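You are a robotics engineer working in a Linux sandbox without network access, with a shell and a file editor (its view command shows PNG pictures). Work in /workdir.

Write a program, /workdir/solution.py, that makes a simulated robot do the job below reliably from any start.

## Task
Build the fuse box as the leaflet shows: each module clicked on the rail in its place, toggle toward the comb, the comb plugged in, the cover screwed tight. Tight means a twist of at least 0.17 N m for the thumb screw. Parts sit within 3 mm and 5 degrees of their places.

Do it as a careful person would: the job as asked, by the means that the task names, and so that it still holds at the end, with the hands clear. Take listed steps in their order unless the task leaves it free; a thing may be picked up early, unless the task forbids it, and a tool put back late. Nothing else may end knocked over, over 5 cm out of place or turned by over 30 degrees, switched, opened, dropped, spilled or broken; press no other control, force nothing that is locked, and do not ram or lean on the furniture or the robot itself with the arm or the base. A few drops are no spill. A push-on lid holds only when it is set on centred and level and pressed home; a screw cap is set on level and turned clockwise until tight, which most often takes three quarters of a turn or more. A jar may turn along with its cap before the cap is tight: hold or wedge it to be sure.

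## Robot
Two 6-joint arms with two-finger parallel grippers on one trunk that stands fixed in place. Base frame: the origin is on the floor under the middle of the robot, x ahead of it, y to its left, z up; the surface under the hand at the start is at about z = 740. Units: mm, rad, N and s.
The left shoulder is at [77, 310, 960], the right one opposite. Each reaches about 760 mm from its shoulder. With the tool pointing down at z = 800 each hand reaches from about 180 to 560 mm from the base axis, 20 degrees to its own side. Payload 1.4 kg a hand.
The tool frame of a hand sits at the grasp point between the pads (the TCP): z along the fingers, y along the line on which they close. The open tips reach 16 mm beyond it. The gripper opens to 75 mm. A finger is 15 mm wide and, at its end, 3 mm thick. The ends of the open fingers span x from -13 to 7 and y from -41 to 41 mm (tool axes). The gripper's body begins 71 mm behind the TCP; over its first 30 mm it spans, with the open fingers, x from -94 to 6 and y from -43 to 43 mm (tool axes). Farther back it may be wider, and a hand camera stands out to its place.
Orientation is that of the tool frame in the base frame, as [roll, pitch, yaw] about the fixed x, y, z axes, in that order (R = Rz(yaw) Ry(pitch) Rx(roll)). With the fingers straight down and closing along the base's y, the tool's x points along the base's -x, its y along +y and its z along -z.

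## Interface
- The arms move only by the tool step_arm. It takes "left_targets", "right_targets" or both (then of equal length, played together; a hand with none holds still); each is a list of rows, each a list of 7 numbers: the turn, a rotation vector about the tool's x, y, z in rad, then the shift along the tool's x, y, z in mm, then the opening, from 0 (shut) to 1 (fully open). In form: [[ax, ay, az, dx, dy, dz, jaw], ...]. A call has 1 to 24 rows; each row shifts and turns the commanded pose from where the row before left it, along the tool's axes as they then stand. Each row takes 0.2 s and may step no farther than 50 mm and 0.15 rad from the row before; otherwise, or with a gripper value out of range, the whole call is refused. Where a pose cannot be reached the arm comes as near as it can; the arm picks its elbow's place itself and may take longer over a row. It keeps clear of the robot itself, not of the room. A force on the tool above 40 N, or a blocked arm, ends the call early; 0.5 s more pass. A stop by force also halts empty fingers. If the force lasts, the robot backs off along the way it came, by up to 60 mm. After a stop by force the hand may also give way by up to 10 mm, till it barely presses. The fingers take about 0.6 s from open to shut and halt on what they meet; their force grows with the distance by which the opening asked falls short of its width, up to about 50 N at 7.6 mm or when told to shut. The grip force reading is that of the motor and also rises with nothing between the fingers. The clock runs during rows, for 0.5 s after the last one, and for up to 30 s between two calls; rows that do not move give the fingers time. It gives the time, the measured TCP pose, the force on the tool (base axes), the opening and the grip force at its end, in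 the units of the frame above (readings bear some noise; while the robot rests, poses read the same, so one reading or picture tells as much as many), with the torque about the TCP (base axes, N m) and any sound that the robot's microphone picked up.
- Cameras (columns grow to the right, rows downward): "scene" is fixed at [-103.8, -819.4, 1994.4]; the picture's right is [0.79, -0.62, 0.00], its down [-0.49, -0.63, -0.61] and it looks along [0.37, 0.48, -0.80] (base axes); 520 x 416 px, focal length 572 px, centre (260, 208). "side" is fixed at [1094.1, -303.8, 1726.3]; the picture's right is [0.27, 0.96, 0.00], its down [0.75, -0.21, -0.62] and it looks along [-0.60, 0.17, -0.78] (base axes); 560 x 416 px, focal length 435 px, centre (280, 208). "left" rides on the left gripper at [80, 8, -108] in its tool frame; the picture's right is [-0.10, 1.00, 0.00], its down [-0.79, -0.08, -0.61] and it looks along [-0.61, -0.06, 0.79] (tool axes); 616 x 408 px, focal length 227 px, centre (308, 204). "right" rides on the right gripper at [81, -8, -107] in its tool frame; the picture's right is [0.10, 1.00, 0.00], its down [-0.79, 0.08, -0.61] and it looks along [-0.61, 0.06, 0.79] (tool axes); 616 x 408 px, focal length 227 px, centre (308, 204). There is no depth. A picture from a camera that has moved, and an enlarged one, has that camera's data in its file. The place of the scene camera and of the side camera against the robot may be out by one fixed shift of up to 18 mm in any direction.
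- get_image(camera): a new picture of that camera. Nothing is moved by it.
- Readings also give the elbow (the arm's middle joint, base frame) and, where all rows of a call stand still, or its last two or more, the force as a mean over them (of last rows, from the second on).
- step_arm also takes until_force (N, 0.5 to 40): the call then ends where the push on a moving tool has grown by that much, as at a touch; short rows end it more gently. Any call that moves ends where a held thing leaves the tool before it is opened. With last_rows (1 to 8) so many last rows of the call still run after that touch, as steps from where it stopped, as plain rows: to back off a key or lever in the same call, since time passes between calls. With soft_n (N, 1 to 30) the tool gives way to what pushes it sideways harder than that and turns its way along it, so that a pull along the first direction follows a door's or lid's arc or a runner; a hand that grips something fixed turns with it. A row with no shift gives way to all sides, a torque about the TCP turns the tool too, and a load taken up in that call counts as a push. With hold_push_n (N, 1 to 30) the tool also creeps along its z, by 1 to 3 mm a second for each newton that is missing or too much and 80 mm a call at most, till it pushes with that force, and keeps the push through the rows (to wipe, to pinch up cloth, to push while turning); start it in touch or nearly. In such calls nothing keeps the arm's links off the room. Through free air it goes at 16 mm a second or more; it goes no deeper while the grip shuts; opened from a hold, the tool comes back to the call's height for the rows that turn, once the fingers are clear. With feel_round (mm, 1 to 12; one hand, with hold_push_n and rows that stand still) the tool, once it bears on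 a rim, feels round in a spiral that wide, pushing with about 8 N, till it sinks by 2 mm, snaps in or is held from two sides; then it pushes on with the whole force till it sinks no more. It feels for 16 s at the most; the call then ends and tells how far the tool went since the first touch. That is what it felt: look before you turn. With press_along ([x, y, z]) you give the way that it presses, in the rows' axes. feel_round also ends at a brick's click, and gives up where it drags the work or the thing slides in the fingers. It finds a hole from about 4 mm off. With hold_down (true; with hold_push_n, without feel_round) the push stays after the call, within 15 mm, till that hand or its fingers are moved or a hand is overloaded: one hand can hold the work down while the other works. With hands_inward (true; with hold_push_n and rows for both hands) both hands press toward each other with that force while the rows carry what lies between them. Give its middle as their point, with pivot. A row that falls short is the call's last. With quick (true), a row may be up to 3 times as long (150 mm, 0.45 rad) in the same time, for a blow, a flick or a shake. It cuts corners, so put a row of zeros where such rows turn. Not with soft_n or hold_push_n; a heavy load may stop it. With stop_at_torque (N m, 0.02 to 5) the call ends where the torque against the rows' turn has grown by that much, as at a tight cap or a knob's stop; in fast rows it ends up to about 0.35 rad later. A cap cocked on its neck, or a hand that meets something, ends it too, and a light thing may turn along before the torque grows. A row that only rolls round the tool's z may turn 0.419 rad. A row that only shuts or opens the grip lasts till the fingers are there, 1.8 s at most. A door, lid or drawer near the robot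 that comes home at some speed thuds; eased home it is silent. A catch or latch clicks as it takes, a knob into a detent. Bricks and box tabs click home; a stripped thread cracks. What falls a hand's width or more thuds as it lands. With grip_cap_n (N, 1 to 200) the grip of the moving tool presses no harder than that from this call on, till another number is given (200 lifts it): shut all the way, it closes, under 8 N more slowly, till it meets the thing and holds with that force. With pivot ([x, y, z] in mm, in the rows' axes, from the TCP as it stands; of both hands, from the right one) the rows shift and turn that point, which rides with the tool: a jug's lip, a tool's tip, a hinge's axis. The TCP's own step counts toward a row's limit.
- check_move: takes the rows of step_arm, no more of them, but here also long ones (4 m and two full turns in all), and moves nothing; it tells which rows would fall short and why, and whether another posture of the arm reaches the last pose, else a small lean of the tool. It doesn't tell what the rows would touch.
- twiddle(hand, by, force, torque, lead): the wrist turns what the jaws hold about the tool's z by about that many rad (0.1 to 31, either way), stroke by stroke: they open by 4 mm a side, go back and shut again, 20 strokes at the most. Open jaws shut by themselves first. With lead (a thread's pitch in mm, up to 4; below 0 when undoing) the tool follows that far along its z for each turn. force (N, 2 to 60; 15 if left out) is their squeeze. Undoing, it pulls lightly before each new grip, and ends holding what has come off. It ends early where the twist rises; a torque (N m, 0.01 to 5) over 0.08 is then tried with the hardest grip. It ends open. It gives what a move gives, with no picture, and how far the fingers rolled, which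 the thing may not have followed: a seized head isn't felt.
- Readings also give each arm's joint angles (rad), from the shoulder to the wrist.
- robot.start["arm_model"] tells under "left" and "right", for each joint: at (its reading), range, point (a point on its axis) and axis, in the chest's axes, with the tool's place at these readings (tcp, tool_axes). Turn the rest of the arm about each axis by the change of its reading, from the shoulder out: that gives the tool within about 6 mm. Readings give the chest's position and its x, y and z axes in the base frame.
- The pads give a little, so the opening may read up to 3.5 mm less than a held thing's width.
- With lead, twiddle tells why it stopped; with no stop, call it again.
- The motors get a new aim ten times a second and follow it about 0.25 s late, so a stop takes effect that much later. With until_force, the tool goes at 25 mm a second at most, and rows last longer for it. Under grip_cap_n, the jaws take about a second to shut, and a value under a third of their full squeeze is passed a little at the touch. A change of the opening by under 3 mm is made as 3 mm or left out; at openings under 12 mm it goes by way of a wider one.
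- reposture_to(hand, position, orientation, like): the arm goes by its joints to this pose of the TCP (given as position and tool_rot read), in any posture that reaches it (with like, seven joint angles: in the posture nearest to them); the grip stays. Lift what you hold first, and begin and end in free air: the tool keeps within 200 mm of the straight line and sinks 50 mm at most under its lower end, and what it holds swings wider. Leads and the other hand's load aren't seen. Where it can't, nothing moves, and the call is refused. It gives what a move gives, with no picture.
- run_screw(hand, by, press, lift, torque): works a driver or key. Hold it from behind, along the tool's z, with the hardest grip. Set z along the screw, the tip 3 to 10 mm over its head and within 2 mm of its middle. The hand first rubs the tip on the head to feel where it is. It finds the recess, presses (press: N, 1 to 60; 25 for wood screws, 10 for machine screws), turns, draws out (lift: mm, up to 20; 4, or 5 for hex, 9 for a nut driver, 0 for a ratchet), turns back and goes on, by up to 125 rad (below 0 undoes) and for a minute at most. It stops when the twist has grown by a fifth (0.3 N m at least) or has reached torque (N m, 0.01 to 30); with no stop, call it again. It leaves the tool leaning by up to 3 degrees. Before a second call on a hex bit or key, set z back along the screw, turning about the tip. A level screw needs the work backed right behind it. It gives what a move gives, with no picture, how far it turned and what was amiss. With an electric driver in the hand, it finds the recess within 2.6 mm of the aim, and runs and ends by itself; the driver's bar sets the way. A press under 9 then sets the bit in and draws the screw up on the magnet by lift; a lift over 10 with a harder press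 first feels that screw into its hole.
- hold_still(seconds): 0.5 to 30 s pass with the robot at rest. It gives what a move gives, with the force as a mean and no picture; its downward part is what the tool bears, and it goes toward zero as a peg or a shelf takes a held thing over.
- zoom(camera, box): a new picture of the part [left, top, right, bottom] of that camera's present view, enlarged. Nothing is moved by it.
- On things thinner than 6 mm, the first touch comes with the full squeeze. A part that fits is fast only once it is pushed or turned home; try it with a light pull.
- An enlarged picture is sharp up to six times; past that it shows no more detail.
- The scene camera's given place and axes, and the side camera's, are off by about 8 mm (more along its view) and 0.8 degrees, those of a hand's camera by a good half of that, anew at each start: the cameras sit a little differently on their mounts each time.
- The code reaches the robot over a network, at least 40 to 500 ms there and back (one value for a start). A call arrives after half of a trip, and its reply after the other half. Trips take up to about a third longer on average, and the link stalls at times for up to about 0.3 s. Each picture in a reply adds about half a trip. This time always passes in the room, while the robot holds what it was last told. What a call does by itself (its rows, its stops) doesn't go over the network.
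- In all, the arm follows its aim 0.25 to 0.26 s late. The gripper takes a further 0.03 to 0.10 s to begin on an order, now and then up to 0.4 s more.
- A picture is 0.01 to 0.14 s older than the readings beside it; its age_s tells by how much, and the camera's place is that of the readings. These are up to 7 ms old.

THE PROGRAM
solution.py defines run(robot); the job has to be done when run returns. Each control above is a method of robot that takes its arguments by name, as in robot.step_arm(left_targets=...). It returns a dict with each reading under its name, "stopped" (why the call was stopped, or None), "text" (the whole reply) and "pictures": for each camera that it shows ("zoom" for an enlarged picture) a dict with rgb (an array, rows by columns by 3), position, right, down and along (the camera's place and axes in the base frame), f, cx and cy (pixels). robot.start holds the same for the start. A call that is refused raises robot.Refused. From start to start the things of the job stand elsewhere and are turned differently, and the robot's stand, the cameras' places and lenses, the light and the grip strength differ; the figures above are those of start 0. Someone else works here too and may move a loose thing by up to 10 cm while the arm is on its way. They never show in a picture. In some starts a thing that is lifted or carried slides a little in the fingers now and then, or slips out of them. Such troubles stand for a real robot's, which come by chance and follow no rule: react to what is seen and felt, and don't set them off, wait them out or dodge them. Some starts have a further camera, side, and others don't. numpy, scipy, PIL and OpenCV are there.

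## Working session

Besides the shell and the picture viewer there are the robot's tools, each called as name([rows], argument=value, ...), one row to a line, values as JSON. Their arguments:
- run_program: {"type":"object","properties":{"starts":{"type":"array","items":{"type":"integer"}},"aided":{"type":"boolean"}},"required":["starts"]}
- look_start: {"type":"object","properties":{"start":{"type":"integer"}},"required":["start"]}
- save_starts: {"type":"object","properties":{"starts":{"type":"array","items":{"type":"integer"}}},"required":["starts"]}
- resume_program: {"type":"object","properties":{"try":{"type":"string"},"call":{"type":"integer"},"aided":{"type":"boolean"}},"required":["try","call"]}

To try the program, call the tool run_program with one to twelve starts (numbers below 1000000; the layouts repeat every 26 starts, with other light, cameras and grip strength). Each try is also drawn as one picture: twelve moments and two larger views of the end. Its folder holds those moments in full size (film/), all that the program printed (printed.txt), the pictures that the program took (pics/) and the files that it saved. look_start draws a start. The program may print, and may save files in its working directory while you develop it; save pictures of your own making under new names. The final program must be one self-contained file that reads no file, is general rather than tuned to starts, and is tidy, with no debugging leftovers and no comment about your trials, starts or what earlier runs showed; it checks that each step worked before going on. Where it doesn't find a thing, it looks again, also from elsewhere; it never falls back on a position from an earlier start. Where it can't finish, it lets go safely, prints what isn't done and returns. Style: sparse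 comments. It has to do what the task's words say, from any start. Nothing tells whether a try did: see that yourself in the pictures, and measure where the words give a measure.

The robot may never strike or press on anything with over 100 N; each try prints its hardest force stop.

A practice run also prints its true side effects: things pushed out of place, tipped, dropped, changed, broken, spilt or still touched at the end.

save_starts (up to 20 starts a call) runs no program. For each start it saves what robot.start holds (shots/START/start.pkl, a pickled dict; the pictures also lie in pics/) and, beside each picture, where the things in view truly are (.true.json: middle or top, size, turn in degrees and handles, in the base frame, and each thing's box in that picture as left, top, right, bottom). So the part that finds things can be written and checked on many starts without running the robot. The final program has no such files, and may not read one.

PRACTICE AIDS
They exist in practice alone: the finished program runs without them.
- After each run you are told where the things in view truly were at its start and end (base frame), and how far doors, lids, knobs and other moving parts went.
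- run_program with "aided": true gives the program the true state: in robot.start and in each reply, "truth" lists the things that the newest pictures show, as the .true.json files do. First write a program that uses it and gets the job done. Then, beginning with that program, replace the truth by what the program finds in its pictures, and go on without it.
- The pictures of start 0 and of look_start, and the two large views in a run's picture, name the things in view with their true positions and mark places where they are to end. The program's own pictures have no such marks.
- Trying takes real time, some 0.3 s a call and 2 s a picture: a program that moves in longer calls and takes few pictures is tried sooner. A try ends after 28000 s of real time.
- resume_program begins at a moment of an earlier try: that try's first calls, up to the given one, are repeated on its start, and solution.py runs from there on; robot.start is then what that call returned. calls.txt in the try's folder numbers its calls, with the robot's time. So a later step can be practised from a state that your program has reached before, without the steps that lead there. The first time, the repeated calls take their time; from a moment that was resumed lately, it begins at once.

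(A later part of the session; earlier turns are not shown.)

run_program(starts=[8,10,11,12,14,15,16,17,18,19,20,21])

```text
start 8: the program ran to its end; ended at 1006 s after 494 calls; force stops 0; side effects: none; picture: runs/043_start8/film.png
truly, at the start (base frame, mm): fuse box middle [670.0, -20.0, 785.0], turned -90.0 degrees; neutral bar middle [426.0, 189.0, 754.0], turned -177.0 degrees; earth bar middle [487.0, 533.0, 754.0], turned 130.0 degrees; busbar comb middle [411.0, -102.0, 749.0], turned -26.0 degrees; fuse box cover middle [584.0, -405.0, 788.0], turned -7.0 degrees; earth leakage module middle [587.0, 196.0, 758.0], turned -132.0 degrees; rail breaker middle [455.0, 324.0, 792.0], turned -90.0 degrees; rail breaker middle [456.0, 468.0, 792.0], turned -90.0 degrees; rail breaker middle [572.0, 371.0, 792.0], turned -90.0 degrees; rail breaker middle [572.0, 323.0, 792.0], turned -90.0 degrees; rail breaker middle [455.0, 420.0, 792.0], turned -90.0 degrees; rail breaker middle [455.0, 372.0, 792.0], turned -90.0 degrees; thumb screw middle [488.0, 27.0, 755.0], turned 144.0 degrees; thumb screw middle [715.0, -300.0, 767.0], turned 91.0 degrees; breaker board middle [550.0, 396.0, 749.0], turned -90.0 degrees; cover board middle [590.0, -361.0, 754.0], turned -97.0 degrees
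truly, at the end (base frame, mm): fuse box middle [388.0, -7.0, 785.0], turned -92.0 degrees; neutral bar middle [472.0, 196.0, 754.0], turned 89.0 degrees; earth bar middle [487.0, 533.0, 754.0], turned 130.0 degrees; busbar comb middle [320.0, -302.0, 749.0], turned 0.0 degrees; fuse box cover middle [584.0, -405.0, 788.0], turned -7.0 degrees; earth leakage module middle [587.0, 196.0, 758.0], turned -132.0 degrees; rail breaker middle [455.0, 324.0, 792.0], turned -90.0 degrees; rail breaker middle [456.0, 468.0, 792.0], turned -90.0 degrees; rail breaker middle [572.0, 371.0, 792.0], turned -90.0 degrees; rail breaker middle [572.0, 323.0, 792.0], turned -90.0 degrees; rail breaker middle [455.0, 420.0, 792.0], turned -90.0 degrees; rail breaker middle [455.0, 372.0, 792.0], turned -90.0 degrees; thumb screw middle [715.0, -300.0, 767.0], turned 91.0 degrees; breaker board middle [550.0, 396.0, 749.0], turned -90.0 degrees
seated|0|[295] the box could not be drawn near.|[331] the box could not be drawn near.|[367] the box could not be drawn near.|[403] the box could not be drawn near.|[462] the box was not seen.|[478] the box was not seen.

start 10: the program ran to its end; ended at 2345 s after 1405 calls; force stops 0; side effects: none; picture: runs/043_start10/film.png
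truly, at the start (base frame, mm): fuse box middle [601.0, -43.0, 785.0], turned -90.0 degrees; neutral bar middle [342.0, 276.0, 754.0], turned -88.0 degrees; earth bar middle [714.0, 351.0, 754.0], turned 119.0 degrees; busbar comb middle [593.0, -231.0, 749.0], turned 176.0 degrees; fuse box cover middle [560.0, -427.0, 788.0], turned 164.0 degrees; earth leakage module middle [572.0, 179.0, 758.0], turned 2.0 degrees; rail breaker middle [432.0, 261.0, 792.0], turned -90.0 degrees; rail breaker middle [432.0, 405.0, 792.0], turned -90.0 degrees; rail breaker middle [549.0, 308.0, 792.0], turned -90.0 degrees; rail breaker middle [549.0, 260.0, 792.0], turned -90.0 degrees; rail breaker middle [432.0, 357.0, 792.0], turned -90.0 degrees; rail breaker middle [432.0, 309.0, 792.0], turned -90.0 degrees; thumb screw middle [483.0, -278.0, 767.0], turned 31.0 degrees; thumb screw middle [346.0, -163.0, 755.0], turned -90.0 degrees; breaker board middle [527.0, 332.0, 749.0], turned -90.0 degrees; cover board middle [545.0, -387.0, 754.0], turned -99.0 degrees
truly, at the end (base frame, mm): fuse box middle [342.0, 48.0, 785.0], turned -92.0 degrees; neutral bar middle [401.0, 92.0, 776.0], turned -92.0 degrees; earth bar middle [398.0, 0.0, 776.0], turned -92.0 degrees; busbar comb middle [293.0, 40.0, 817.0], turned -92.0 degrees; fuse box cover middle [342.0, 48.0, 813.0], turned -92.0 degrees; earth leakage module middle [332.0, 103.0, 803.0], turned -92.0 degrees; rail breaker middle [331.0, 75.0, 803.0], turned -92.0 degrees; rail breaker middle [330.0, 57.0, 803.0], turned -92.0 degrees; rail breaker middle [329.0, 39.0, 803.0], turned -92.0 degrees; rail breaker middle [329.0, 21.0, 803.0], turned -92.0 degrees; rail breaker middle [328.0, 3.0, 803.0], turned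 -92.0 degrees; rail breaker middle [327.0, -15.0, 803.0], turned -92.0 degrees; thumb screw middle [338.0, -62.0, 833.0], turned 27.0 degrees; thumb screw middle [346.0, 158.0, 833.0], turned -18.0 degrees; cover board middle [545.0, -387.0, 754.0], turned -99.0 degrees; breaker board middle [527.0, 335.0, 749.0], turned -90.0 degrees
seated|13|[102]STOP left stopped in row 1 (left hand): the held thing left the tool; |[103] the earth leakage module slipped in the fingers.|[536]STOP left stopped in row 6 (left hand): the held thing left the tool; |[537] the blue breaker slipped in the fingers.|[948] the blue bar does not sit in its place.

start 11: the program ran to its end; ended at 2101 s after 1255 calls; force stops 0; side effects: none; picture: runs/043_start11/film.png
truly, at the start (base frame, mm): fuse box middle [620.0, -20.0, 785.0], turned -90.0 degrees; neutral bar middle [494.0, 548.0, 754.0], turned 80.0 degrees; earth bar middle [356.0, 508.0, 754.0], turned -88.0 degrees; busbar comb middle [422.0, 36.0, 749.0], turned -137.0 degrees; fuse box cover middle [474.0, -488.0, 785.0], turned -162.0 degrees; earth leakage module middle [377.0, 239.0, 758.0], turned -5.0 degrees; rail breaker middle [431.0, 316.0, 792.0], turned -90.0 degrees; rail breaker middle [431.0, 460.0, 792.0], turned -90.0 degrees; rail breaker middle [548.0, 364.0, 792.0], turned -90.0 degrees; rail breaker middle [548.0, 316.0, 792.0], turned -90.0 degrees; rail breaker middle [431.0, 412.0, 792.0], turned -90.0 degrees; rail breaker middle [431.0, 364.0, 792.0], turned -90.0 degrees; thumb screw middle [348.0, -138.0, 755.0], turned 14.0 degrees; thumb screw middle [477.0, -266.0, 767.0], turned 26.0 degrees; cover board middle [522.0, -368.0, 754.0], turned -78.0 degrees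; breaker board middle [526.0, 388.0, 749.0], turned -90.0 degrees
truly, at the end (base frame, mm): fuse box middle [351.0, 9.0, 785.0], turned -92.0 degrees; neutral bar middle [411.0, 53.0, 776.0], turned -92.0 degrees; earth bar middle [408.0, -38.0, 776.0], turned 88.0 degrees; busbar comb middle [303.0, 1.0, 817.0], turned -92.0 degrees; fuse box cover middle [352.0, 10.0, 813.0], turned -92.0 degrees; earth leakage module middle [341.0, 64.0, 803.0], turned -92.0 degrees; rail breaker middle [340.0, 36.0, 803.0], turned -92.0 degrees; rail breaker middle [339.0, 0.0, 803.0], turned -92.0 degrees; rail breaker middle [339.0, 18.0, 803.0], turned -92.0 degrees; rail breaker middle [338.0, -18.0, 803.0], turned -92.0 degrees; rail breaker middle [338.0, -36.0, 803.0], turned -92.0 degrees; rail breaker middle [337.0, -54.0, 803.0], turned -92.0 degrees; thumb screw middle [348.0, -101.0, 833.0], turned -73.0 degrees; thumb screw middle [354.0, 119.0, 833.0], turned -10.0 degrees; cover board middle [522.0, -368.0, 754.0], turned -78.0 degrees; breaker board middle [526.0, 388.0, 749.0], turned -90.0 degrees
seated|13

start 12: the program ran to its end; ended at 2577 s after 1591 calls; force stops 0; side effects: none; picture: runs/043_start12/film.png
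truly, at the start (base frame, mm): fuse box middle [597.0, -52.0, 785.0], turned -92.0 degrees; neutral bar middle [613.0, 473.0, 754.0], turned -126.0 degrees; earth bar middle [382.0, 200.0, 746.0], turned -159.0 degrees; busbar comb middle [582.0, -293.0, 766.0], turned 12.0 degrees; fuse box cover middle [539.0, -489.0, 788.0], turned 88.0 degrees; earth leakage module middle [489.0, 499.0, 758.0], turned 59.0 degrees; rail breaker middle [425.0, 258.0, 792.0], turned -90.0 degrees; rail breaker middle [425.0, 402.0, 792.0], turned -90.0 degrees; rail breaker middle [542.0, 306.0, 792.0], turned -90.0 degrees; rail breaker middle [542.0, 258.0, 792.0], turned -90.0 degrees; rail breaker middle [425.0, 354.0, 792.0], turned -90.0 degrees; rail breaker middle [425.0, 306.0, 792.0], turned -90.0 degrees; thumb screw middle [617.0, -242.0, 767.0], turned 60.0 degrees; thumb screw middle [445.0, -119.0, 755.0], turned -101.0 degrees; breaker board middle [520.0, 330.0, 749.0], turned -90.0 degrees; cover board middle [534.0, -400.0, 754.0], turned -78.0 degrees
truly, at the end (base frame, mm): fuse box middle [351.0, -1.0, 785.0], turned -89.0 degrees; neutral bar middle [409.0, 46.0, 776.0], turned 90.0 degrees; earth bar middle [409.0, -47.0, 776.0], turned -89.0 degrees; busbar comb middle [303.0, -11.0, 817.0], turned -89.0 degrees; fuse box cover middle [351.0, -1.0, 813.0], turned -89.0 degrees; earth leakage module middle [338.0, 53.0, 803.0], turned -89.0 degrees; rail breaker middle [339.0, 26.0, 803.0], turned -90.0 degrees; rail breaker middle [339.0, 8.0, 803.0], turned -90.0 degrees; rail breaker middle [339.0, -10.0, 803.0], turned -90.0 degrees; rail breaker middle [339.0, -46.0, 803.0], turned -90.0 degrees; rail breaker middle [339.0, -28.0, 803.0],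 turned -90.0 degrees; rail breaker middle [340.0, -64.0, 803.0], turned -90.0 degrees; thumb screw middle [350.0, 109.0, 833.0], turned 62.0 degrees; thumb screw middle [352.0, -111.0, 833.0], turned 79.0 degrees; cover board middle [534.0, -400.0, 754.0], turned -78.0 degrees; breaker board middle [520.0, 330.0, 749.0], turned -90.0 degrees
seated|13|[777] the red breaker could not be lined up with its place.|[876] the comb was not seen in the other hand.|[895] the comb was not seen in the other hand.|[929] the fingers missed the comb.|[949] the comb was not seen in the other hand.|[981] the fingers missed the comb.

start 14: the program ran to its end; ended at 2829 s after 1547 calls; force stops 0; side effects: none; picture: runs/043_start14/film.png
truly, at the start (base frame, mm): fuse box middle [610.0, -67.0, 785.0], turned -90.0 degrees; neutral bar middle [648.0, 263.0, 762.0], turned -148.0 degrees; earth bar middle [578.0, 196.0, 754.0], turned 165.0 degrees; busbar comb middle [443.0, -106.0, 749.0], turned -87.0 degrees; fuse box cover middle [486.0, -517.0, 786.0], turned 8.0 degrees; earth leakage module middle [294.0, 221.0, 758.0], turned -12.0 degrees; rail breaker middle [392.0, 275.0, 792.0], turned -100.0 degrees; rail breaker middle [418.0, 416.0, 792.0], turned -100.0 degrees; rail breaker middle [516.0, 301.0, 792.0], turned -100.0 degrees; rail breaker middle [507.0, 254.0, 792.0], turned -100.0 degrees; rail breaker middle [409.0, 369.0, 792.0], turned -100.0 degrees; rail breaker middle [401.0, 322.0, 792.0], turned -100.0 degrees; thumb screw middle [356.0, -226.0, 755.0], turned 13.0 degrees; thumb screw middle [363.0, -158.0, 755.0], turned -141.0 degrees; breaker board middle [499.0, 328.0, 749.0], turned -100.0 degrees; cover board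 middle [540.0, -421.0, 754.0], turned -99.0 degrees
truly, at the end (base frame, mm): fuse box middle [352.0, 3.0, 785.0], turned -93.0 degrees; neutral bar middle [413.0, 45.0, 776.0], turned 87.0 degrees; earth bar middle [408.0, -46.0, 776.0], turned 87.0 degrees; busbar comb middle [303.0, -4.0, 817.0], turned -93.0 degrees; fuse box cover middle [353.0, 3.0, 813.0], turned -93.0 degrees; earth leakage module middle [344.0, 57.0, 803.0], turned -93.0 degrees; rail breaker middle [342.0, 30.0, 803.0], turned -94.0 degrees; rail breaker middle [340.0, -6.0, 803.0], turned -93.0 degrees; rail breaker middle [341.0, 12.0, 803.0], turned -94.0 degrees; rail breaker middle [339.0, -24.0, 803.0], turned -94.0 degrees; rail breaker middle [338.0, -42.0, 803.0], turned -94.0 degrees; rail breaker middle [337.0, -60.0, 803.0], turned -93.0 degrees; thumb screw middle [359.0, 112.0, 833.0], turned -100.0 degrees; thumb screw middle [346.0, -107.0, 833.0], turned -72.0 degrees; breaker board middle [499.0, 328.0, 749.0], turned -100.0 degrees; cover board middle [540.0, -421.0, 754.0], turned -99.0 degrees
seated|13|[501]STOP left stopped in row 6 (left hand): the held thing left the tool; |[502] the blue breaker slipped in the fingers.|[593]STOP left stopped in row 3 (left hand): the arm was blocked; the comma|[964] the blue bar does not sit in its place.|[1290]STOP right stopped in row 1 (right hand): the held thing left the tool|[1294] the fingers missed the thumb screw.

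start 15: the program ran to its end; ended at 2311 s after 1350 calls; force stops 0; side effects: none; picture: runs/043_start15/film.png
truly, at the start (base frame, mm): fuse box middle [606.0, -128.0, 785.0], turned -94.0 degrees; neutral bar middle [690.0, 145.0, 754.0], turned -30.0 degrees; earth bar middle [562.0, 438.0, 754.0], turned 153.0 degrees; busbar comb middle [388.0, -174.0, 749.0], turned -22.0 degrees; fuse box cover middle [531.0, -521.0, 788.0], turned -7.0 degrees; earth leakage module middle [555.0, 153.0, 765.0], turned -67.0 degrees; rail breaker middle [432.0, 214.0, 792.0], turned -89.0 degrees; rail breaker middle [428.0, 358.0, 792.0], turned -89.0 degrees; rail breaker middle [548.0, 265.0, 792.0], turned -89.0 degrees; rail breaker middle [549.0, 217.0, 792.0], turned -89.0 degrees; rail breaker middle [429.0, 310.0, 792.0], turned -89.0 degrees; rail breaker middle [431.0, 262.0, 792.0], turned -89.0 degrees; thumb screw middle [516.0, -332.0, 767.0], turned -95.0 degrees; thumb screw middle [432.0, -304.0, 755.0], turned -122.0 degrees; breaker board middle [525.0, 289.0, 749.0], turned -89.0 degrees; cover board middle [505.0, -456.0, 754.0], turned -88.0 degrees
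truly, at the end (base frame, mm): fuse box middle [346.0, -38.0, 785.0], turned -89.0 degrees; neutral bar middle [404.0, 9.0, 776.0], turned 91.0 degrees; earth bar middle [406.0, -83.0, 776.0], turned 91.0 degrees; busbar comb middle [299.0, -49.0, 817.0], turned -89.0 degrees; fuse box cover middle [346.0, -38.0, 813.0], turned -89.0 degrees; earth leakage module middle [333.0, 15.0, 803.0], turned -89.0 degrees; rail breaker middle [334.0, -11.0, 803.0], turned -89.0 degrees; rail breaker middle [335.0, -47.0, 803.0], turned -89.0 degrees; rail breaker middle [334.0, -29.0, 803.0], turned -89.0 degrees; rail breaker middle [335.0, -83.0, 803.0], turned -89.0 degrees; rail breaker middle [335.0, -65.0, 803.0], turned -89.0 degrees; rail breaker middle [336.0, -101.0, 803.0], turned -89.0 degrees; thumb screw middle [349.0, -148.0, 833.0], turned 138.0 degrees; thumb screw middle [344.0, 72.0, 833.0], turned 146.0 degrees; cover board middle [505.0, -456.0, 754.0], turned -88.0 degrees
seated|13

start 16: the program ran to its end; ended at 2853 s after 1453 calls; force stops 0; side effects: none; picture: runs/043_start16/film.png
truly, at the start (base frame, mm): fuse box middle [610.0, 24.0, 785.0], turned -87.0 degrees; neutral bar middle [433.0, 571.0, 746.0], turned 141.0 degrees; earth bar middle [679.0, 524.0, 764.0], turned 10.0 degrees; busbar comb middle [605.0, -214.0, 766.0], turned -4.0 degrees; fuse box cover middle [529.0, -381.0, 788.0], turned -90.0 degrees; earth leakage module middle [413.0, 233.0, 758.0], turned 27.0 degrees; rail breaker middle [434.0, 358.0, 792.0], turned -88.0 degrees; rail breaker middle [430.0, 502.0, 792.0], turned -88.0 degrees; rail breaker middle [550.0, 409.0, 792.0], turned -88.0 degrees; rail breaker middle [551.0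, 361.0, 792.0], turned -88.0 degrees; rail breaker middle [431.0, 454.0, 792.0], turned -88.0 degrees; rail breaker middle [433.0, 406.0, 792.0], turned -88.0 degrees; thumb screw middle [349.0, -154.0, 755.0], turned -25.0 degrees; thumb screw middle [516.0, -197.0, 767.0], turned 80.0 degrees; cover board middle [530.0, -305.0, 754.0], turned -94.0 degrees; breaker board middle [527.0, 433.0, 749.0], turned -88.0 degrees
truly, at the end (base frame, mm): fuse box middle [348.0, 38.0, 785.0], turned -90.0 degrees; neutral bar middle [406.0, 84.0, 776.0], turned 89.0 degrees; earth bar middle [406.0, -9.0, 776.0], turned 90.0 degrees; busbar comb middle [300.0, 29.0, 817.0], turned -90.0 degrees; fuse box cover middle [348.0, 38.0, 813.0], turned -90.0 degrees; earth leakage module middle [336.0, 92.0, 803.0], turned -90.0 degrees; rail breaker middle [336.0, 65.0, 803.0], turned -91.0 degrees; rail breaker middle [336.0, 47.0, 803.0], turned -90.0 degrees; rail breaker middle [336.0, 29.0, 803.0], turned -90.0 degrees; rail breaker middle [336.0, -7.0, 803.0], turned -90.0 degrees; rail breaker middle [336.0, 11.0, 803.0], turned -90.0 degrees; rail breaker middle [336.0, -25.0, 803.0], turned -90.0 degrees; thumb screw middle [349.0, 148.0, 833.0], turned -36.0 degrees; thumb screw middle [347.0, -72.0, 833.0], turned -14.0 degrees; breaker board middle [527.0, 433.0, 749.0], turned -88.0 degrees; cover board middle [530.0, -305.0, 754.0], turned -94.0 degrees
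seated|13|[231]STOP left stopped in row 6 (left hand): the held thing left the tool; |[232] the green bar slipped in the fingers.|[1405]STOP right stopped in row 9 (right hand): the held thing left the tool|[1407] the arm was stopped.

start 17: the program ran to its end; ended at 2404 s after 1503 calls; force stops 0; side effects: none; picture: runs/043_start17/film.png
truly, at the start (base frame, mm): fuse box middle [667.0, -94.0, 785.0], turned -90.0 degrees; neutral bar middle [678.0, 235.0, 766.0], turned -48.0 degrees; earth bar middle [706.0, 338.0, 763.0], turned -177.0 degrees; busbar comb middle [386.0, -184.0, 749.0], turned -101.0 degrees; fuse box cover middle [523.0, -568.0, 786.0], turned 26.0 degrees; earth leakage module middle [518.0, 56.0, 758.0], turned -34.0 degrees; rail breaker middle [480.0, 200.0, 792.0], turned -75.0 degrees; rail breaker middle [444.0, 339.0, 792.0], turned -75.0 degrees; rail breaker middle [581.0, 276.0, 792.0], turned -75.0 degrees; rail breaker middle [594.0, 229.0, 792.0], turned -75.0 degrees; rail breaker middle [456.0, 293.0, 792.0], turned -75.0 degrees; rail breaker middle [468.0, 246.0, 792.0], turned -75.0 degrees; thumb screw middle [461.0, -275.0, 755.0], turned 92.0 degrees; thumb screw middle [539.0, -249.0, 755.0], turned -56.0 degrees; breaker board middle [554.0, 294.0, 749.0], turned -75.0 degrees
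truly, at the end (base frame, mm): fuse box middle [342.0, -26.0, 785.0], turned -95.0 degrees; neutral bar middle [404.0, 15.0, 776.0], turned -95.0 degrees; earth bar middle [396.0, -77.0, 776.0], turned 85.0 degrees; busbar comb middle [293.0, -30.0, 817.0], turned -95.0 degrees; fuse box cover middle [342.0, -26.0, 813.0], turned -95.0 degrees; earth leakage module middle [335.0, 29.0, 803.0], turned -95.0 degrees; rail breaker middle [332.0, 2.0, 803.0], turned -95.0 degrees; rail breaker middle [331.0, -16.0, 803.0], turned -95.0 degrees; rail breaker middle [329.0, -34.0, 803.0], turned -95.0 degrees; rail breaker middle [326.0, -69.0, 803.0], turned -95.0 degrees; rail breaker middle [328.0, -51.0, 803.0], turned -95.0 degrees; rail breaker middle [324.0, -87.0, 803.0], turned -95.0 degrees; thumb screw middle [352.0, 84.0, 833.0], turned 152.0 degrees; thumb screw middle [332.0, -135.0, 833.0], turned 132.0 degrees; breaker board middle [554.0, 297.0, 749.0], turned -76.0 degrees
seated|13|[113] the earth leakage module slipped in the fingers.|[370]STOP left stopped in row 5 (left hand): the held thing left the tool; |[371] the earth leakage module slipped in the fingers.|[541]STOP left stopped in row 3 (left hand): the arm was blocked; the comma|[920] something was in the way.|[1007] the fingers missed the comb.

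start 18: the program ran to its end; ended at 3069 s after 1798 calls; force stops 0; side effects: fb comb is still touched; picture: runs/043_start18/film.png
truly, at the start (base frame, mm): fuse box middle [595.0, -44.0, 785.0], turned -80.0 degrees; neutral bar middle [726.0, 313.0, 754.0], turned -38.0 degrees; earth bar middle [668.0, 484.0, 754.0], turned 115.0 degrees; busbar comb middle [297.0, -250.0, 749.0], turned -34.0 degrees; fuse box cover middle [506.0, -466.0, 788.0], turned -127.0 degrees; earth leakage module middle [523.0, 499.0, 764.0], turned 91.0 degrees; rail breaker middle [432.0, 281.0, 792.0], turned -89.0 degrees; rail breaker middle [429.0, 425.0, 792.0], turned -89.0 degrees; rail breaker middle [548.0, 332.0, 792.0], turned -89.0 degrees; rail breaker middle [549.0, 284.0, 792.0], turned -89.0 degrees; rail breaker middle [430.0, 377.0, 792.0], turned -89.0 degrees; rail breaker middle [431.0, 329.0, 792.0], turned -89.0 degrees; thumb screw middle [645.0, -266.0, 767.0], turned 127.0 degrees; thumb screw middle [415.0, -171.0, 755.0], turned -125.0 degrees; cover board middle [533.0, -392.0, 754.0], turned -95.0 degrees; breaker board middle [525.0, 355.0, 749.0], turned -89.0 degrees
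truly, at the end (base frame, mm): fuse box middle [356.0, 4.0, 785.0], turned -91.0 degrees; neutral bar middle [415.0, 50.0, 776.0], turned 90.0 degrees; earth bar middle [414.0, -43.0, 776.0], turned -91.0 degrees; busbar comb middle [243.0, -465.0, 1001.0], turned -138.0 degrees; fuse box cover middle [506.0, -466.0, 788.0], turned -127.0 degrees; earth leakage module middle [345.0, 59.0, 803.0], turned -91.0 degrees; rail breaker middle [344.0, 31.0, 803.0], turned -91.0 degrees; rail breaker middle [344.0, -5.0, 803.0], turned -91.0 degrees; rail breaker middle [344.0, 13.0, 803.0], turned -91.0 degrees; rail breaker middle [343.0, -41.0, 803.0], turned -91.0 degrees; rail breaker middle [344.0, -23.0, 803.0], turned -91.0 degrees; rail breaker middle [343.0, -59.0, 803.0], turned -91.0 degrees; thumb screw middle [645.0, -266.0, 767.0], turned 127.0 degrees; thumb screw middle [283.0, -475.0, 749.0], turned -131.0 degrees; breaker board middle [525.0, 355.0, 749.0], turned -89.0 degrees; cover board middle [533.0, -392.0, 754.0], turned -95.0 degrees
seated|9|[1074] the comb was not found.|[1267] the comb was not found.|[1433] the comb was not found.|[1599] the comb was not found.|[1765] the comb was not found.|File "/workdir/w/exp/harness.py", line 15, in call if time.time()-T0>LIMIT[0]: raise RuntimeError('wall limit') RuntimeError: wall limit

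start 19: the program ran to its end; ended at 2455 s after 1376 calls; force stops 0; side effects: none; picture: runs/043_start19/film.png
truly, at the start (base frame, mm): fuse box middle [600.0, -49.0, 785.0], turned -91.0 degrees; neutral bar middle [388.0, 176.0, 754.0], turned -175.0 degrees; earth bar middle [665.0, 182.0, 754.0], turned 56.0 degrees; busbar comb middle [275.0, -187.0, 749.0], turned -104.0 degrees; fuse box cover middle [470.0, -490.0, 788.0], turned 29.0 degrees; earth leakage module middle [482.0, 171.0, 758.0], turned 15.0 degrees; rail breaker middle [427.0, 268.0, 792.0], turned -86.0 degrees; rail breaker middle [417.0, 412.0, 792.0], turned -86.0 degrees; rail breaker middle [540.0, 324.0, 792.0], turned -86.0 degrees; rail breaker middle [543.0, 276.0, 792.0], turned -86.0 degrees; rail breaker middle [420.0, 364.0, 792.0], turned -86.0 degrees; rail breaker middle [423.0, 316.0, 792.0], turned -86.0 degrees; thumb screw middle [694.0, -250.0, 755.0], turned -67.0 degrees; thumb screw middle [671.0, -343.0, 755.0], turned -101.0 degrees; breaker board middle [517.0, 346.0, 749.0], turned -86.0 degrees; cover board middle [505.0, -415.0, 754.0], turned -94.0 degrees
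truly, at the end (base frame, mm): fuse box middle [332.0, -56.0, 785.0], turned -92.0 degrees; neutral bar middle [391.0, -11.0, 776.0], turned 88.0 degrees; earth bar middle [389.0, -103.0, 776.0], turned -92.0 degrees; busbar comb middle [283.0, -64.0, 817.0], turned -91.0 degrees; fuse box cover middle [332.0, -56.0, 813.0], turned -92.0 degrees; earth leakage module middle [321.0, -2.0, 803.0], turned -92.0 degrees; rail breaker middle [321.0, -29.0, 803.0], turned -92.0 degrees; rail breaker middle [320.0, -47.0, 803.0], turned -92.0 degrees; rail breaker middle [320.0, -64.0, 803.0], turned -92.0 degrees; rail breaker middle [319.0, -82.0, 803.0], turned -92.0 degrees; rail breaker middle [318.0, -100.0, 803.0], turned -92.0 degrees; rail breaker middle [318.0, -118.0, 803.0], turned -92.0 degrees; thumb screw middle [335.0, 54.0, 833.0], turned 23.0 degrees; thumb screw middle [328.0, -166.0, 833.0], turned -49.0 degrees; cover board middle [505.0, -415.0, 754.0], turned -94.0 degrees; breaker board middle [517.0, 346.0, 749.0], turned -86.0 degrees
seated|13

start 20: the program ran to its end; ended at 2313 s after 1387 calls; force stops 0; side effects: none; picture: runs/043_start20/film.png
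truly, at the start (base frame, mm): fuse box middle [609.0, -74.0, 785.0], turned -92.0 degrees; neutral bar middle [434.0, 480.0, 754.0], turned 127.0 degrees; earth bar middle [613.0, 465.0, 760.0], turned 86.0 degrees; busbar comb middle [347.0, -258.0, 747.0], turned -141.0 degrees; fuse box cover middle [441.0, -495.0, 785.0], turned -171.0 degrees; earth leakage module middle [691.0, 397.0, 765.0], turned 0.0 degrees; rail breaker middle [425.0, 258.0, 792.0], turned -90.0 degrees; rail breaker middle [425.0, 402.0, 792.0], turned -90.0 degrees; rail breaker middle [542.0, 306.0, 792.0], turned -90.0 degrees; rail breaker middle [542.0, 258.0, 792.0], turned -90.0 degrees; rail breaker middle [425.0, 354.0, 792.0], turned -90.0 degrees; rail breaker middle [425.0, 306.0, 792.0], turned -90.0 degrees; thumb screw middle [410.0, -150.0, 755.0], turned -158.0 degrees; thumb screw middle [311.0, -195.0, 755.0], turned 1.0 degrees; breaker board middle [520.0, 330.0, 749.0], turned -90.0 degrees; cover board middle [546.0, -410.0, 754.0], turned -84.0 degrees
truly, at the end (base frame, mm): fuse box middle [339.0, 4.0, 785.0], turned -90.0 degrees; neutral bar middle [397.0, 51.0, 776.0], turned -90.0 degrees; earth bar middle [397.0, -42.0, 776.0], turned -89.0 degrees; busbar comb middle [291.0, -6.0, 817.0], turned -90.0 degrees; fuse box cover middle [339.0, 3.0, 813.0], turned -90.0 degrees; earth leakage module middle [327.0, 58.0, 803.0], turned -90.0 degrees; rail breaker middle [327.0, 31.0, 803.0], turned -90.0 degrees; rail breaker middle [327.0, 13.0, 803.0], turned -90.0 degrees; rail breaker middle [327.0, -5.0, 803.0], turned -90.0 degrees; rail breaker middle [327.0, -23.0, 803.0], turned -90.0 degrees; rail breaker middle [327.0, -41.0, 803.0], turned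 -90.0 degrees; rail breaker middle [327.0, -59.0, 803.0], turned -90.0 degrees; thumb screw middle [339.0, -106.0, 833.0], turned 2.0 degrees; thumb screw middle [338.0, 114.0, 833.0], turned -111.0 degrees; cover board middle [546.0, -410.0, 754.0], turned -84.0 degrees; breaker board middle [520.0, 330.0, 749.0], turned -90.0 degrees
seated|13|[1290] the thumb screw would not get tight.|[1345]STOP right stopped in row 20 (right hand): the held thing left the too|[1347] the arm was stopped.

start 21: the program ran to its end; ended at 2211 s after 1279 calls; force stops 0; side effects: none; picture: runs/043_start21/film.png
truly, at the start (base frame, mm): fuse box middle [620.0, -70.0, 785.0], turned -90.0 degrees; neutral bar middle [584.0, 146.0, 754.0], turned 32.0 degrees; earth bar middle [534.0, 469.0, 746.0], turned 154.0 degrees; busbar comb middle [424.0, -134.0, 749.0], turned -25.0 degrees; fuse box cover middle [469.0, -487.0, 788.0], turned 154.0 degrees; earth leakage module middle [393.0, 504.0, 758.0], turned -110.0 degrees; rail breaker middle [403.0, 277.0, 792.0], turned -97.0 degrees; rail breaker middle [421.0, 420.0, 792.0], turned -97.0 degrees; rail breaker middle [525.0, 311.0, 792.0], turned -97.0 degrees; rail breaker middle [519.0, 263.0, 792.0], turned -97.0 degrees; rail breaker middle [415.0, 373.0, 792.0], turned -97.0 degrees; rail breaker middle [409.0, 325.0, 792.0], turned -97.0 degrees; thumb screw middle [461.0, -251.0, 755.0], turned 160.0 degrees; thumb screw middle [367.0, -198.0, 755.0], turned -5.0 degrees; breaker board middle [506.0, 337.0, 749.0], turned -97.0 degrees; cover board middle [503.0, -405.0, 754.0], turned -90.0 degrees
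truly, at the end (base frame, mm): fuse box middle [342.0, 17.0, 785.0], turned -91.0 degrees; neutral bar middle [401.0, 63.0, 776.0], turned -91.0 degrees; earth bar middle [400.0, -30.0, 776.0], turned -91.0 degrees; busbar comb middle [294.0, 9.0, 817.0], turned -91.0 degrees; fuse box cover middle [343.0, 17.0, 813.0], turned -91.0 degrees; earth leakage module middle [331.0, 71.0, 803.0], turned -91.0 degrees; rail breaker middle [331.0, 45.0, 803.0], turned -91.0 degrees; rail breaker middle [330.0, 9.0, 803.0], turned -91.0 degrees; rail breaker middle [331.0, 27.0, 803.0], turned -91.0 degrees; rail breaker middle [330.0, -27.0, 803.0], turned -91.0 degrees; rail breaker middle [330.0, -9.0, 803.0], turned -91.0 degrees; rail breaker middle [330.0, -45.0, 803.0], turned -91.0 degrees; thumb screw middle [341.0, -93.0, 833.0], turned 126.0 degrees; thumb screw middle [344.0, 127.0, 833.0], turned -28.0 degrees; cover board middle [503.0, -405.0, 754.0], turned -90.0 degrees; breaker board middle [506.0, 337.0, 749.0], turned -97.0 degrees
seated|13|[825] the fingers missed the comb.
```

```bash
cd /workdir/runs/043_start8; grep -v "^\[8[0-9]\]" log.txt | cut -c1-150 | sed -n '1,200p' | grep -v -E "around|reversal" | sed -n '8,95p'
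```

```text
[159] box not seen 0.22
[159] box not seen 0.1
[159] box not seen 0.1
[159] box left 0.6 off [-88.7 -14.2   5.8] [-71.3 116.3  45.7] surprise 6.5
[159] box right 0.64 off [-3.2 -4.1 -8.9] [-12.1  11.   -1.2] surprise 1.8
[159] box right 0.62 off [-0.2  5.5 -1.3] [15.2 11.5  1.5] surprise 2.0
[159] box right 0.59 off [-0.4  3.2  2.5] [10.4  4.2  1. ] surprise 1.3
[159] box right 0.61 off [-2.8  0.6 -2.6] [-3.7 -1.6  2.3] surprise 1.1
[159] box right 0.58 off [ 0.4  0.9 -3.1] [6.1 7.4 6.3] surprise 0.8
[159] detect red breaker 0.1 (array([349.8, 363.1, 802.3]), array([ 0.1, -0.1,  1. ]))
[159] detect green bar 0.17 (array([419.6, 477.4, 766.9]), array([-0. ,  0.1,  1. ]))
[159] detect earth leakage module 0.07 (array([337.3, 304.3, 797.8]), array([-0.1, -1. , -0.2]))
[159] detect red breaker 0.1 (array([349.8, 363.1, 802.3]), array([ 0.1, -0.1,  1. ]))
[159] detect thumb screw 0.08 (array([394. ,  77.5, 757.8]), array([-0.1,  0.1,  1. ]))
[159] detect thumb screw 0.08 (array([394. ,  77.5, 757.8]), array([-0.1,  0.1,  1. ]))
[159] == STATE survey t 264.1 cpu 95.91 wall 467.07
[159] box at [676.1 -15.5] -89.51 station [335.  20.]
[159] chain comb ['right 11.8 stand']
[162] track comb 0.44 [-0.1  3.   2.9] z 743.1
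[164] track comb 0.43 [ 0.1 -0.2  0.3] z 742.8
[168] at grasp [-0.5  1.1 -0.8  0.6  0.1  0.1]
[169] closed comb 11.0 of 11.8
[172] held comb 0.44 0.5 [ 0.1  0.2  0.8 -0.6  0.9 -0.6]
[172] chain comb ['right 11.8 stand']
[175] held comb 0.54 0.58 [0. 0. 0. 0. 0. 0.]
[179] set down comb 0.8 [ 0.5 -0.  -0.8 -0.1 -0.2 -0.1]
[185] track comb 0.44 [-0.7 -0.4  0.5] z 741.3
[185] box at [676.1 -15.5] -89.51 station [335.  20.]
[187] box right 0.58 off [1.1 0.7 1.7] [ 8.   4.3 -1.2] surprise 1.0
[191] box wall 6.0
[200] box right 0.61 off [-2.3 -9.7  3.6] [  16.1    3.2 -108. ] surprise 1.6
[200] box at [426.4 -11.7] -99.3 station [335.  20.]
[205] box not seen 0.12
[205] box at [426.4 -11.7] -99.3 station [335.  20.]
[207] box left 0.45 off [-61.4  23.1  25.1] [23.2 70.3 42.7] surprise 6.5
[207] box at [426.4 -11.7] -99.3 station [335.  20.]
[209] box left 0.36 off [-60.2  22.8  19.6] [ 24.9 -11.2  49.2] surprise 5.3
[209] box at [426.4 -11.7] -99.3 station [335.  20.]
[211] box not seen 0.11
[211] box at [426.4 -11.7] -99.3 station [335.  20.]
[213] box not seen 0.11
[213] box at [426.4 -11.7] -99.3 station [335.  20.]
[215] box left 0.35 off [-59.1  21.7  20.2] [ 20.2 -12.1  47.2] surprise 5.3
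[215] box at [426.4 -11.7] -99.3 station [335.  20.]
[217] box not seen 0.13
[217] box at [426.4 -11.7] -99.3 station [335.  20.]
[219] box left 0.35 off [-59.4  22.   19.9] [ 22.9 -12.2  48.7] surprise 5.2
[219] box at [426.4 -11.7] -99.3 station [335.  20.]
[221] box left 0.36 off [-60.3  22.5  20. ] [ 24.7 -12.3  48.6] surprise 5.3
[221] box at [426.4 -11.7] -99.3 station [335.  20.]
[223] box left 0.35 off [-60.   22.1  20.3] [20.6 -8.4 47.1] surprise 5.3
[223] TROUBLE Trying again: the box could not be drawn near.
[223] == STATE trouble t 423.3 cpu 106.5 wall 622.15
[232] box right 0.57 off [-0.  -2.8  3.1] [11.7 -0.2  0.8] surprise 1.7
[232] box at [425.7 -13.8] -99.26 station [335.  20.]
[237] box left 0.35 off [-57.4  26.   18.4] [ 24.8 -25.6  47.9] surprise 5.0
[237] box at [425.7 -13.8] -99.26 station [335.  20.]
[239] box left 0.36 off [-59.4  25.1  20.3] [ 22.8 -13.8  44.7] surprise 5.3
[239] box at [425.7 -13.8] -99.26 station [335.  20.]
[241] box left 0.36 off [-59.1  24.3  20.8] [ 23.5 -13.7  46.1] surprise 5.3
[241] box at [425.7 -13.8] -99.26 station [335.  20.]
[243] box left 0.35 off [-58.9  24.3  21. ] [ 21.1 -16.3  45. ] surprise 5.4
[243] box at [425.7 -13.8] -99.26 station [335.  20.]
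[245] box left 0.38 off [-58.4  24.   20.8] [ 19.2 -11.6  43.4] surprise 5.3
[245] box at [425.7 -13.8] -99.26 station [335.  20.]
[247] box left 0.35 off [-59.3  24.6  20.6] [ 24.8 -15.2  45.7] surprise 5.3
[247] box at [425.7 -13.8] -99.26 station [335.  20.]
[249] box not seen 0.35
[249] box at [425.7 -13.8] -99.26 station [335.  20.]
[251] box left 0.36 off [-59.5  24.7  20.2] [ 24.3 -13.2  44.6] surprise 5.2
[251] box at [425.7 -13.8] -99.26 station [335.  20.]
[253] box left 0.36 off [-59.6  24.6  20.2] [ 24.7 -13.3  44.9] surprise 5.2
[253] box at [425.7 -13.8] -99.26 station [335.  20.]
[255] box left 0.36 off [-59.4  24.5  20.4] [ 23.7 -13.5  44.9] surprise 5.2
[255] box at [425.7 -13.8] -99.26 station [335.  20.]
[257] box left 0.37 off [-58.4  23.8  20.2] [ 23.5 -16.   45.7] surprise 5.1
[257] box at [425.7 -13.8] -99.26 station [335.  20.]
[259] box left 0.46 off [-61.2  24.8  25.3] [22.1 65.3 38.5] surprise 6.2
[259] TROUBLE Trying again: the box could not be drawn near.
[259] == STATE trouble t 498.0 cpu 113.44 wall 685.87
[268] box right 0.56 off [ 0.  -0.7  2.5] [14.7  0.  -0. ] surprise 1.4
[268] box at [425.4 -14.6] -99.27 station [335.  20.]
[273] box left 0.37 off [-58.3  26.7  20.2] [ 24.6 -17.8  48.5] surprise 5.1
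[273] box at [425.4 -14.6] -99.27 station [335.  20.]
[275] box left 0.36 off [-57.9  26.1  21.1] [ 23.7 -16.8  47.7] surprise 5.2
[275] box at [425.4 -14.6] -99.27 station [335.  20.]
[277] box left 0.35 off [-57.3  26.1  20.7] [ 23.6 -13.4  47.5] surprise 5.1
[277] box at [425.4 -14.6] -99.27 station [335.  20.]
```

View /workdir/runs/043_start8/film.png

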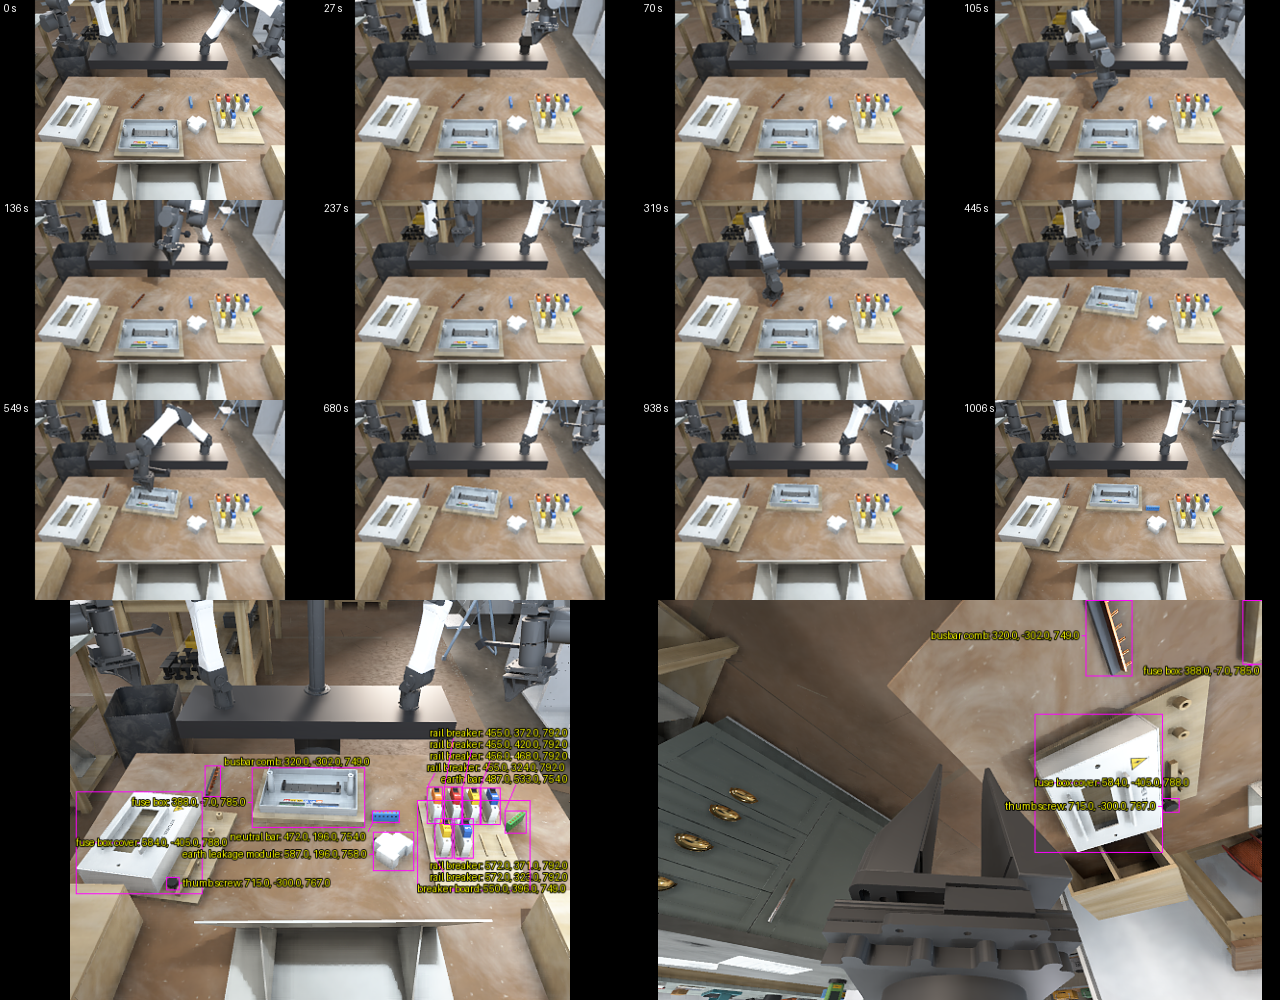

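```bash
cd /workdir/runs/043_start8; head -62 log.txt | cut -c1-130 | grep -v -E "reversal|track|detect (blue|yellow|orange)"; ls v | head -30 | tr '\n' ' '
```

```text
[70] detect box 0.64
[85] box right 0.59 off [ 9.6 -3.  -1.1] [-17.5   9.1  -6.5] surprise 0.2
[85] box right 0.6 off [-1.   2.4 -2.1] [2.8 1.8 7.3] surprise 0.7
[85] box right 0.62 off [-1.8  1.3 -0.9] [-4.9  4.2 -0.4] surprise 0.6
[85] box left 0.39 off [ 12.1 -29.3   1.2] [ -55.9 -192.8    9.6] surprise 3.0
[85] box left 0.59 off [-37.8   9.4   4.8] [-19.7 139.5  -4. ] surprise 7.9
[85] box left 0.61 off [-6.2 -1.2 22.7] [-32.1 133.9  -9.9] surprise 7.6
[85] box left 0.55 off [-19.8  20.1 -15.6] [-20.6 132.1  29.7] surprise 6.3
[85] box left 0.56 off [-27.5 -33.6   8.9] [-81.2 111.2   7.1] surprise 5.2
[85] box left 0.61 off [-24.9  -8.7   7. ] [-45.9 125.7  20.8] surprise 5.8
[85] box right 0.62 off [69.6 -2.6 -3.7] [ -1.   10.8 -17.3] surprise 0.8
[85] box right 0.61 off [-4.5 -3.2 -4.6] [-9.6  7.1 -0.1] surprise 1.1
[85] box right 0.64 off [-0.6 -1.2 -1.8] [-1.4  1.6 -3.5] surprise 0.4
[85] detect cover 0.59 (array([ 596.5, -404.9,  787.8]), array([-0., -0.,  1.]))
[85] detect red breaker 0.15 (array([350.8, 363.1, 797.7]), array([ 0.1, -0.1,  1. ]))
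[85] detect breaker board 0.15
[85] detect cover board 0.24
[85] detect green bar 0.17 (array([423. , 471. , 777.5]), array([-0. ,  0.1,  1. ]))
[85] detect earth leakage module 0.1 (array([334.6, 300.9, 796.6]), array([ 0.2,  1. , -0.3]))
[85] detect red breaker 0.17 (array([349.8, 363.1, 802.3]), array([ 0.1, -0.1,  1. ]))
[85] detect comb 0.28 (array([417.9, -99.6, 749.8]), array([0., 1., 0.]))
[85] detect thumb screw 0.09 (array([355.1, 316.9, 756.2]), array([-0. ,  1. ,  0.2]))
[85] detect thumb screw 0.09 (array([355.1, 316.9, 756.2]), array([-0. ,  1. ,  0.2]))
[159] box not seen 0.22
[159] box left 0.53 off [-100.    -4.2    6.6] [-43.7 125.8  47. ] surprise 7.0
[159] box right 0.63 off [-0.4  0.6 -0.2] [ 0.6  4.1 -0.1] surprise 0.4
[159] box right 0.61 off [-2.1 -1.2 -2.1] [-6.3  3.6  1. ] surprise 0.7
[159] box right 0.62 off [ 0.  -0.5 -0.9] [-0.7 -0.6 -2.8] surprise 0.3
[159] box not seen 0.14
[159] box not seen 0.22
[159] box not seen 0.1
[159] box not seen 0.1
[159] box left 0.6 off [-88.7 -14.2   5.8] [-71.3 116.3  45.7] surprise 6.5
[159] box right 0.64 off [-3.2 -4.1 -8.9] [-12.1  11.   -1.2] surprise 1.8
[159] box right 0.62 off [-0.2  5.5 -1.3] [15.2 11.5  1.5] surprise 2.0
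[159] box right 0.59 off [-0.4  3.2  2.5] [10.4  4.2  1. ] surprise 1.3
[159] box right 0.61 off [-2.8  0.6 -2.6] [-3.7 -1.6  2.3] surprise 1.1
[159] box right 0.58 off [ 0.4  0.9 -3.1] [6.1 7.4 6.3] surprise 0.8
[159] detect red breaker 0.1 (array([349.8, 363.1, 802.3]), array([ 0.1, -0.1,  1. ]))
[159] detect green bar 0.17 (array([419.6, 477.4, 766.9]), array([-0. ,  0.1,  1. ]))
[159] detect earth leakage module 0.07 (array([337.3, 304.3, 797.8]), array([-0.1, -1. , -0.2]))
[159] detect red breaker 0.1 (array([349.8, 363.1, 802.3]), array([ 0.1, -0.1,  1. ]))
[159] detect thumb screw 0.08 (array([394. ,  77.5, 757.8]), array([-0.1,  0.1,  1. ]))
[159] detect thumb screw 0.08 (array([394. ,  77.5, 757.8]), array([-0.1,  0.1,  1. ]))
[159] == STATE survey t 264.1 cpu 95.91 wall 467.07
0018_box.pkl 0025_box.pkl 0032_track_blue_breaker.pkl 0032_track_yellow_breaker.pkl 0040_box.pkl 0040_track_orange_breaker.pkl 0040_track_yellow_breaker.pkl 0048_box.pkl 0055_box.pkl 0070_box.pkl 0070_track_cover.pkl 0072_box.pkl 0074_box.pkl 0076_box.pkl 0081_box.pkl 0083_box.pkl 0085_box.pkl 0093_box.pkl 0101_box.pkl 0108_box.pkl 0115_box.pkl 0122_box.pkl 0130_box.pkl 0138_box.pkl 0145_box.pkl 0152_box.pkl 0159_box.pkl 0162_track_comb.pkl 0164_track_comb.pkl 0172_held.pkl 
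```

```bash
cd /workdir/runs; for d in 042_* 043_*; do echo -n "$d: "; sed '/STATE survey/q' $d/log.txt | grep -E "box (left|right|not)" | head -14 | awk '{ if ($3=="not") printf "-%s ",$5; else printf "%s%s/%s ", substr($3,1,1),substr($4,2),$NF}'; echo; done
```

```text
042_start0: r.61/0.5 r.61/0.8 r.63/0.5 l.61/0.8 l.63/0.8 l.64/0.7 l.62/1.3 l.64/1.1 l.58/0.7 r.61/1.2 r.61/1.1 r.61/0.6 
042_start1: r.63/0.4 r.66/0.6 r.66/0.4 l.41/1.2 l.65/2.1 l.69/1.5 l.66/1.8 l.67/1.3 l.67/1.0 r.64/1.1 r.67/1.2 r.66/0.4 
042_start13: r.6/0.3 r.6/0.8 r.61/0.4 l.59/1.2 l.6/0.8 l.64/0.4 l.63/0.9 l.62/0.7 l.58/0.6 r.59/1.0 r.6/1.2 r.62/0.5 
042_start2: r.65/0.6 r.63/0.9 r.64/0.6 l.64/0.8 l.61/1.2 l.65/0.6 l.63/1.2 l.66/1.4 l.63/0.7 r.58/1.5 r.6/1.6 r.63/1.0 
042_start3: r.56/0.6 r.57/0.6 r.57/0.5 l.59/0.7 l.54/0.8 l.51/0.3 l.54/1.1 l.56/0.8 l.5/0.5 r.52/0.9 r.55/1.0 r.52/0.8 
042_start4: r.59/0.4 r.63/0.9 r.63/0.5 l.39/1.6 l.55/3.1 l.57/1.4 l.53/2.0 l.59/1.4 l.61/1.2 r.55/1.1 r.6/0.7 r.62/0.5 
042_start5: r.57/0.5 r.62/0.5 r.6/0.4 l.62/1.2 l.63/0.9 l.63/0.5 l.62/1.0 l.61/1.0 l.6/0.8 r.54/1.3 r.59/1.3 r.65/0.6 
042_start6: r.63/0.2 r.63/0.7 r.66/0.5 l.57/0.3 l.54/0.9 l.54/0.4 l.59/1.4 l.6/1.5 l.51/1.0 r.59/0.7 r.61/0.7 r.64/0.6 
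042_start7: r.55/0.4 r.58/0.8 r.58/0.5 l.6/1.0 l.59/0.8 l.62/0.6 l.61/1.5 l.57/1.8 l.59/0.9 r.6/0.8 r.56/1.1 r.59/0.3 
042_start9: r.62/0.6 r.6/0.5 r.62/0.6 l.54/1.0 l.55/0.6 l.58/0.4 l.58/1.4 l.56/0.9 r.63/0.6 r.63/1.1 r.63/0.7 
043_start10: r.57/0.4 r.61/0.9 r.61/0.7 l.59/0.3 l.54/0.7 l.6/0.4 l.58/1.2 l.58/0.7 l.51/0.5 r.59/0.9 r.58/0.7 r.61/0.5 
043_start11: r.54/0.6 r.62/0.7 r.59/0.4 l.61/1.0 l.62/1.3 l.64/0.6 l.65/1.3 l.61/1.2 l.62/0.7 r.59/2.0 r.59/1.5 r.7/1.0 
043_start12: r.61/0.6 r.64/0.4 r.61/0.3 l.61/1.3 l.62/1.2 l.59/0.7 l.62/1.5 l.6/0.9 l.6/0.6 r.59/1.5 r.61/1.7 r.63/1.1 
043_start14: r.63/0.3 r.59/0.9 r.57/0.6 l.57/1.4 l.52/1.0 l.59/0.5 l.57/1.4 l.6/1.0 l.53/0.7 r.58/0.8 r.59/0.9 r.59/0.7 
043_start15: r.64/0.4 r.62/1.0 r.64/0.7 l.63/1.1 l.59/0.8 l.6/0.4 l.64/1.1 l.58/0.9 r.63/0.8 r.63/1.0 r.64/0.5 
043_start16: r.59/0.3 r.65/0.9 r.65/0.7 l.52/0.9 l.55/0.9 l.57/0.4 l.59/0.9 l.57/1.0 l.61/0.7 r.64/1.2 r.64/1.6 r.65/0.9 
043_start17: r.58/0.2 r.59/0.6 r.6/0.5 l.6/1.2 l.57/0.6 l.6/0.5 l.58/1.3 l.58/0.7 l.56/0.6 r.55/0.8 r.58/1.0 r.63/0.8 
043_start18: r.64/0.3 r.65/0.8 r.67/0.8 -0.31 l.57/0.9 l.58/0.8 l.59/1.0 l.58/0.9 l.54/0.5 r.64/1.0 r.66/1.0 r.62/0.6 
043_start19: r.63/0.6 r.6/0.9 r.6/0.7 l.67/1.0 l.61/1.0 l.63/0.5 l.63/1.1 l.63/0.8 l.59/0.8 r.6/1.0 r.6/1.2 r.58/1.0 
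043_start20: r.48/0.4 r.56/0.7 r.55/0.5 l.45/0.9 l.45/0.9 l.47/0.6 l.5/1.4 l.52/1.9 l.43/1.1 r.55/0.8 r.55/1.0 r.58/0.4 
043_start21: r.61/0.2 r.63/0.7 r.63/0.5 l.61/0.8 l.6/0.9 l.63/0.5 l.64/1.1 l.64/0.7 l.64/0.6 r.59/1.1 r.61/1.3 r.65/0.5 
043_start8: r.59/0.2 r.6/0.7 r.62/0.6 l.39/3.0 l.59/7.9 l.61/7.6 l.55/6.3 l.56/5.2 l.61/5.8 r.62/0.8 r.61/1.1 r.64/0.4 -0.22 l.53/7.0 
```

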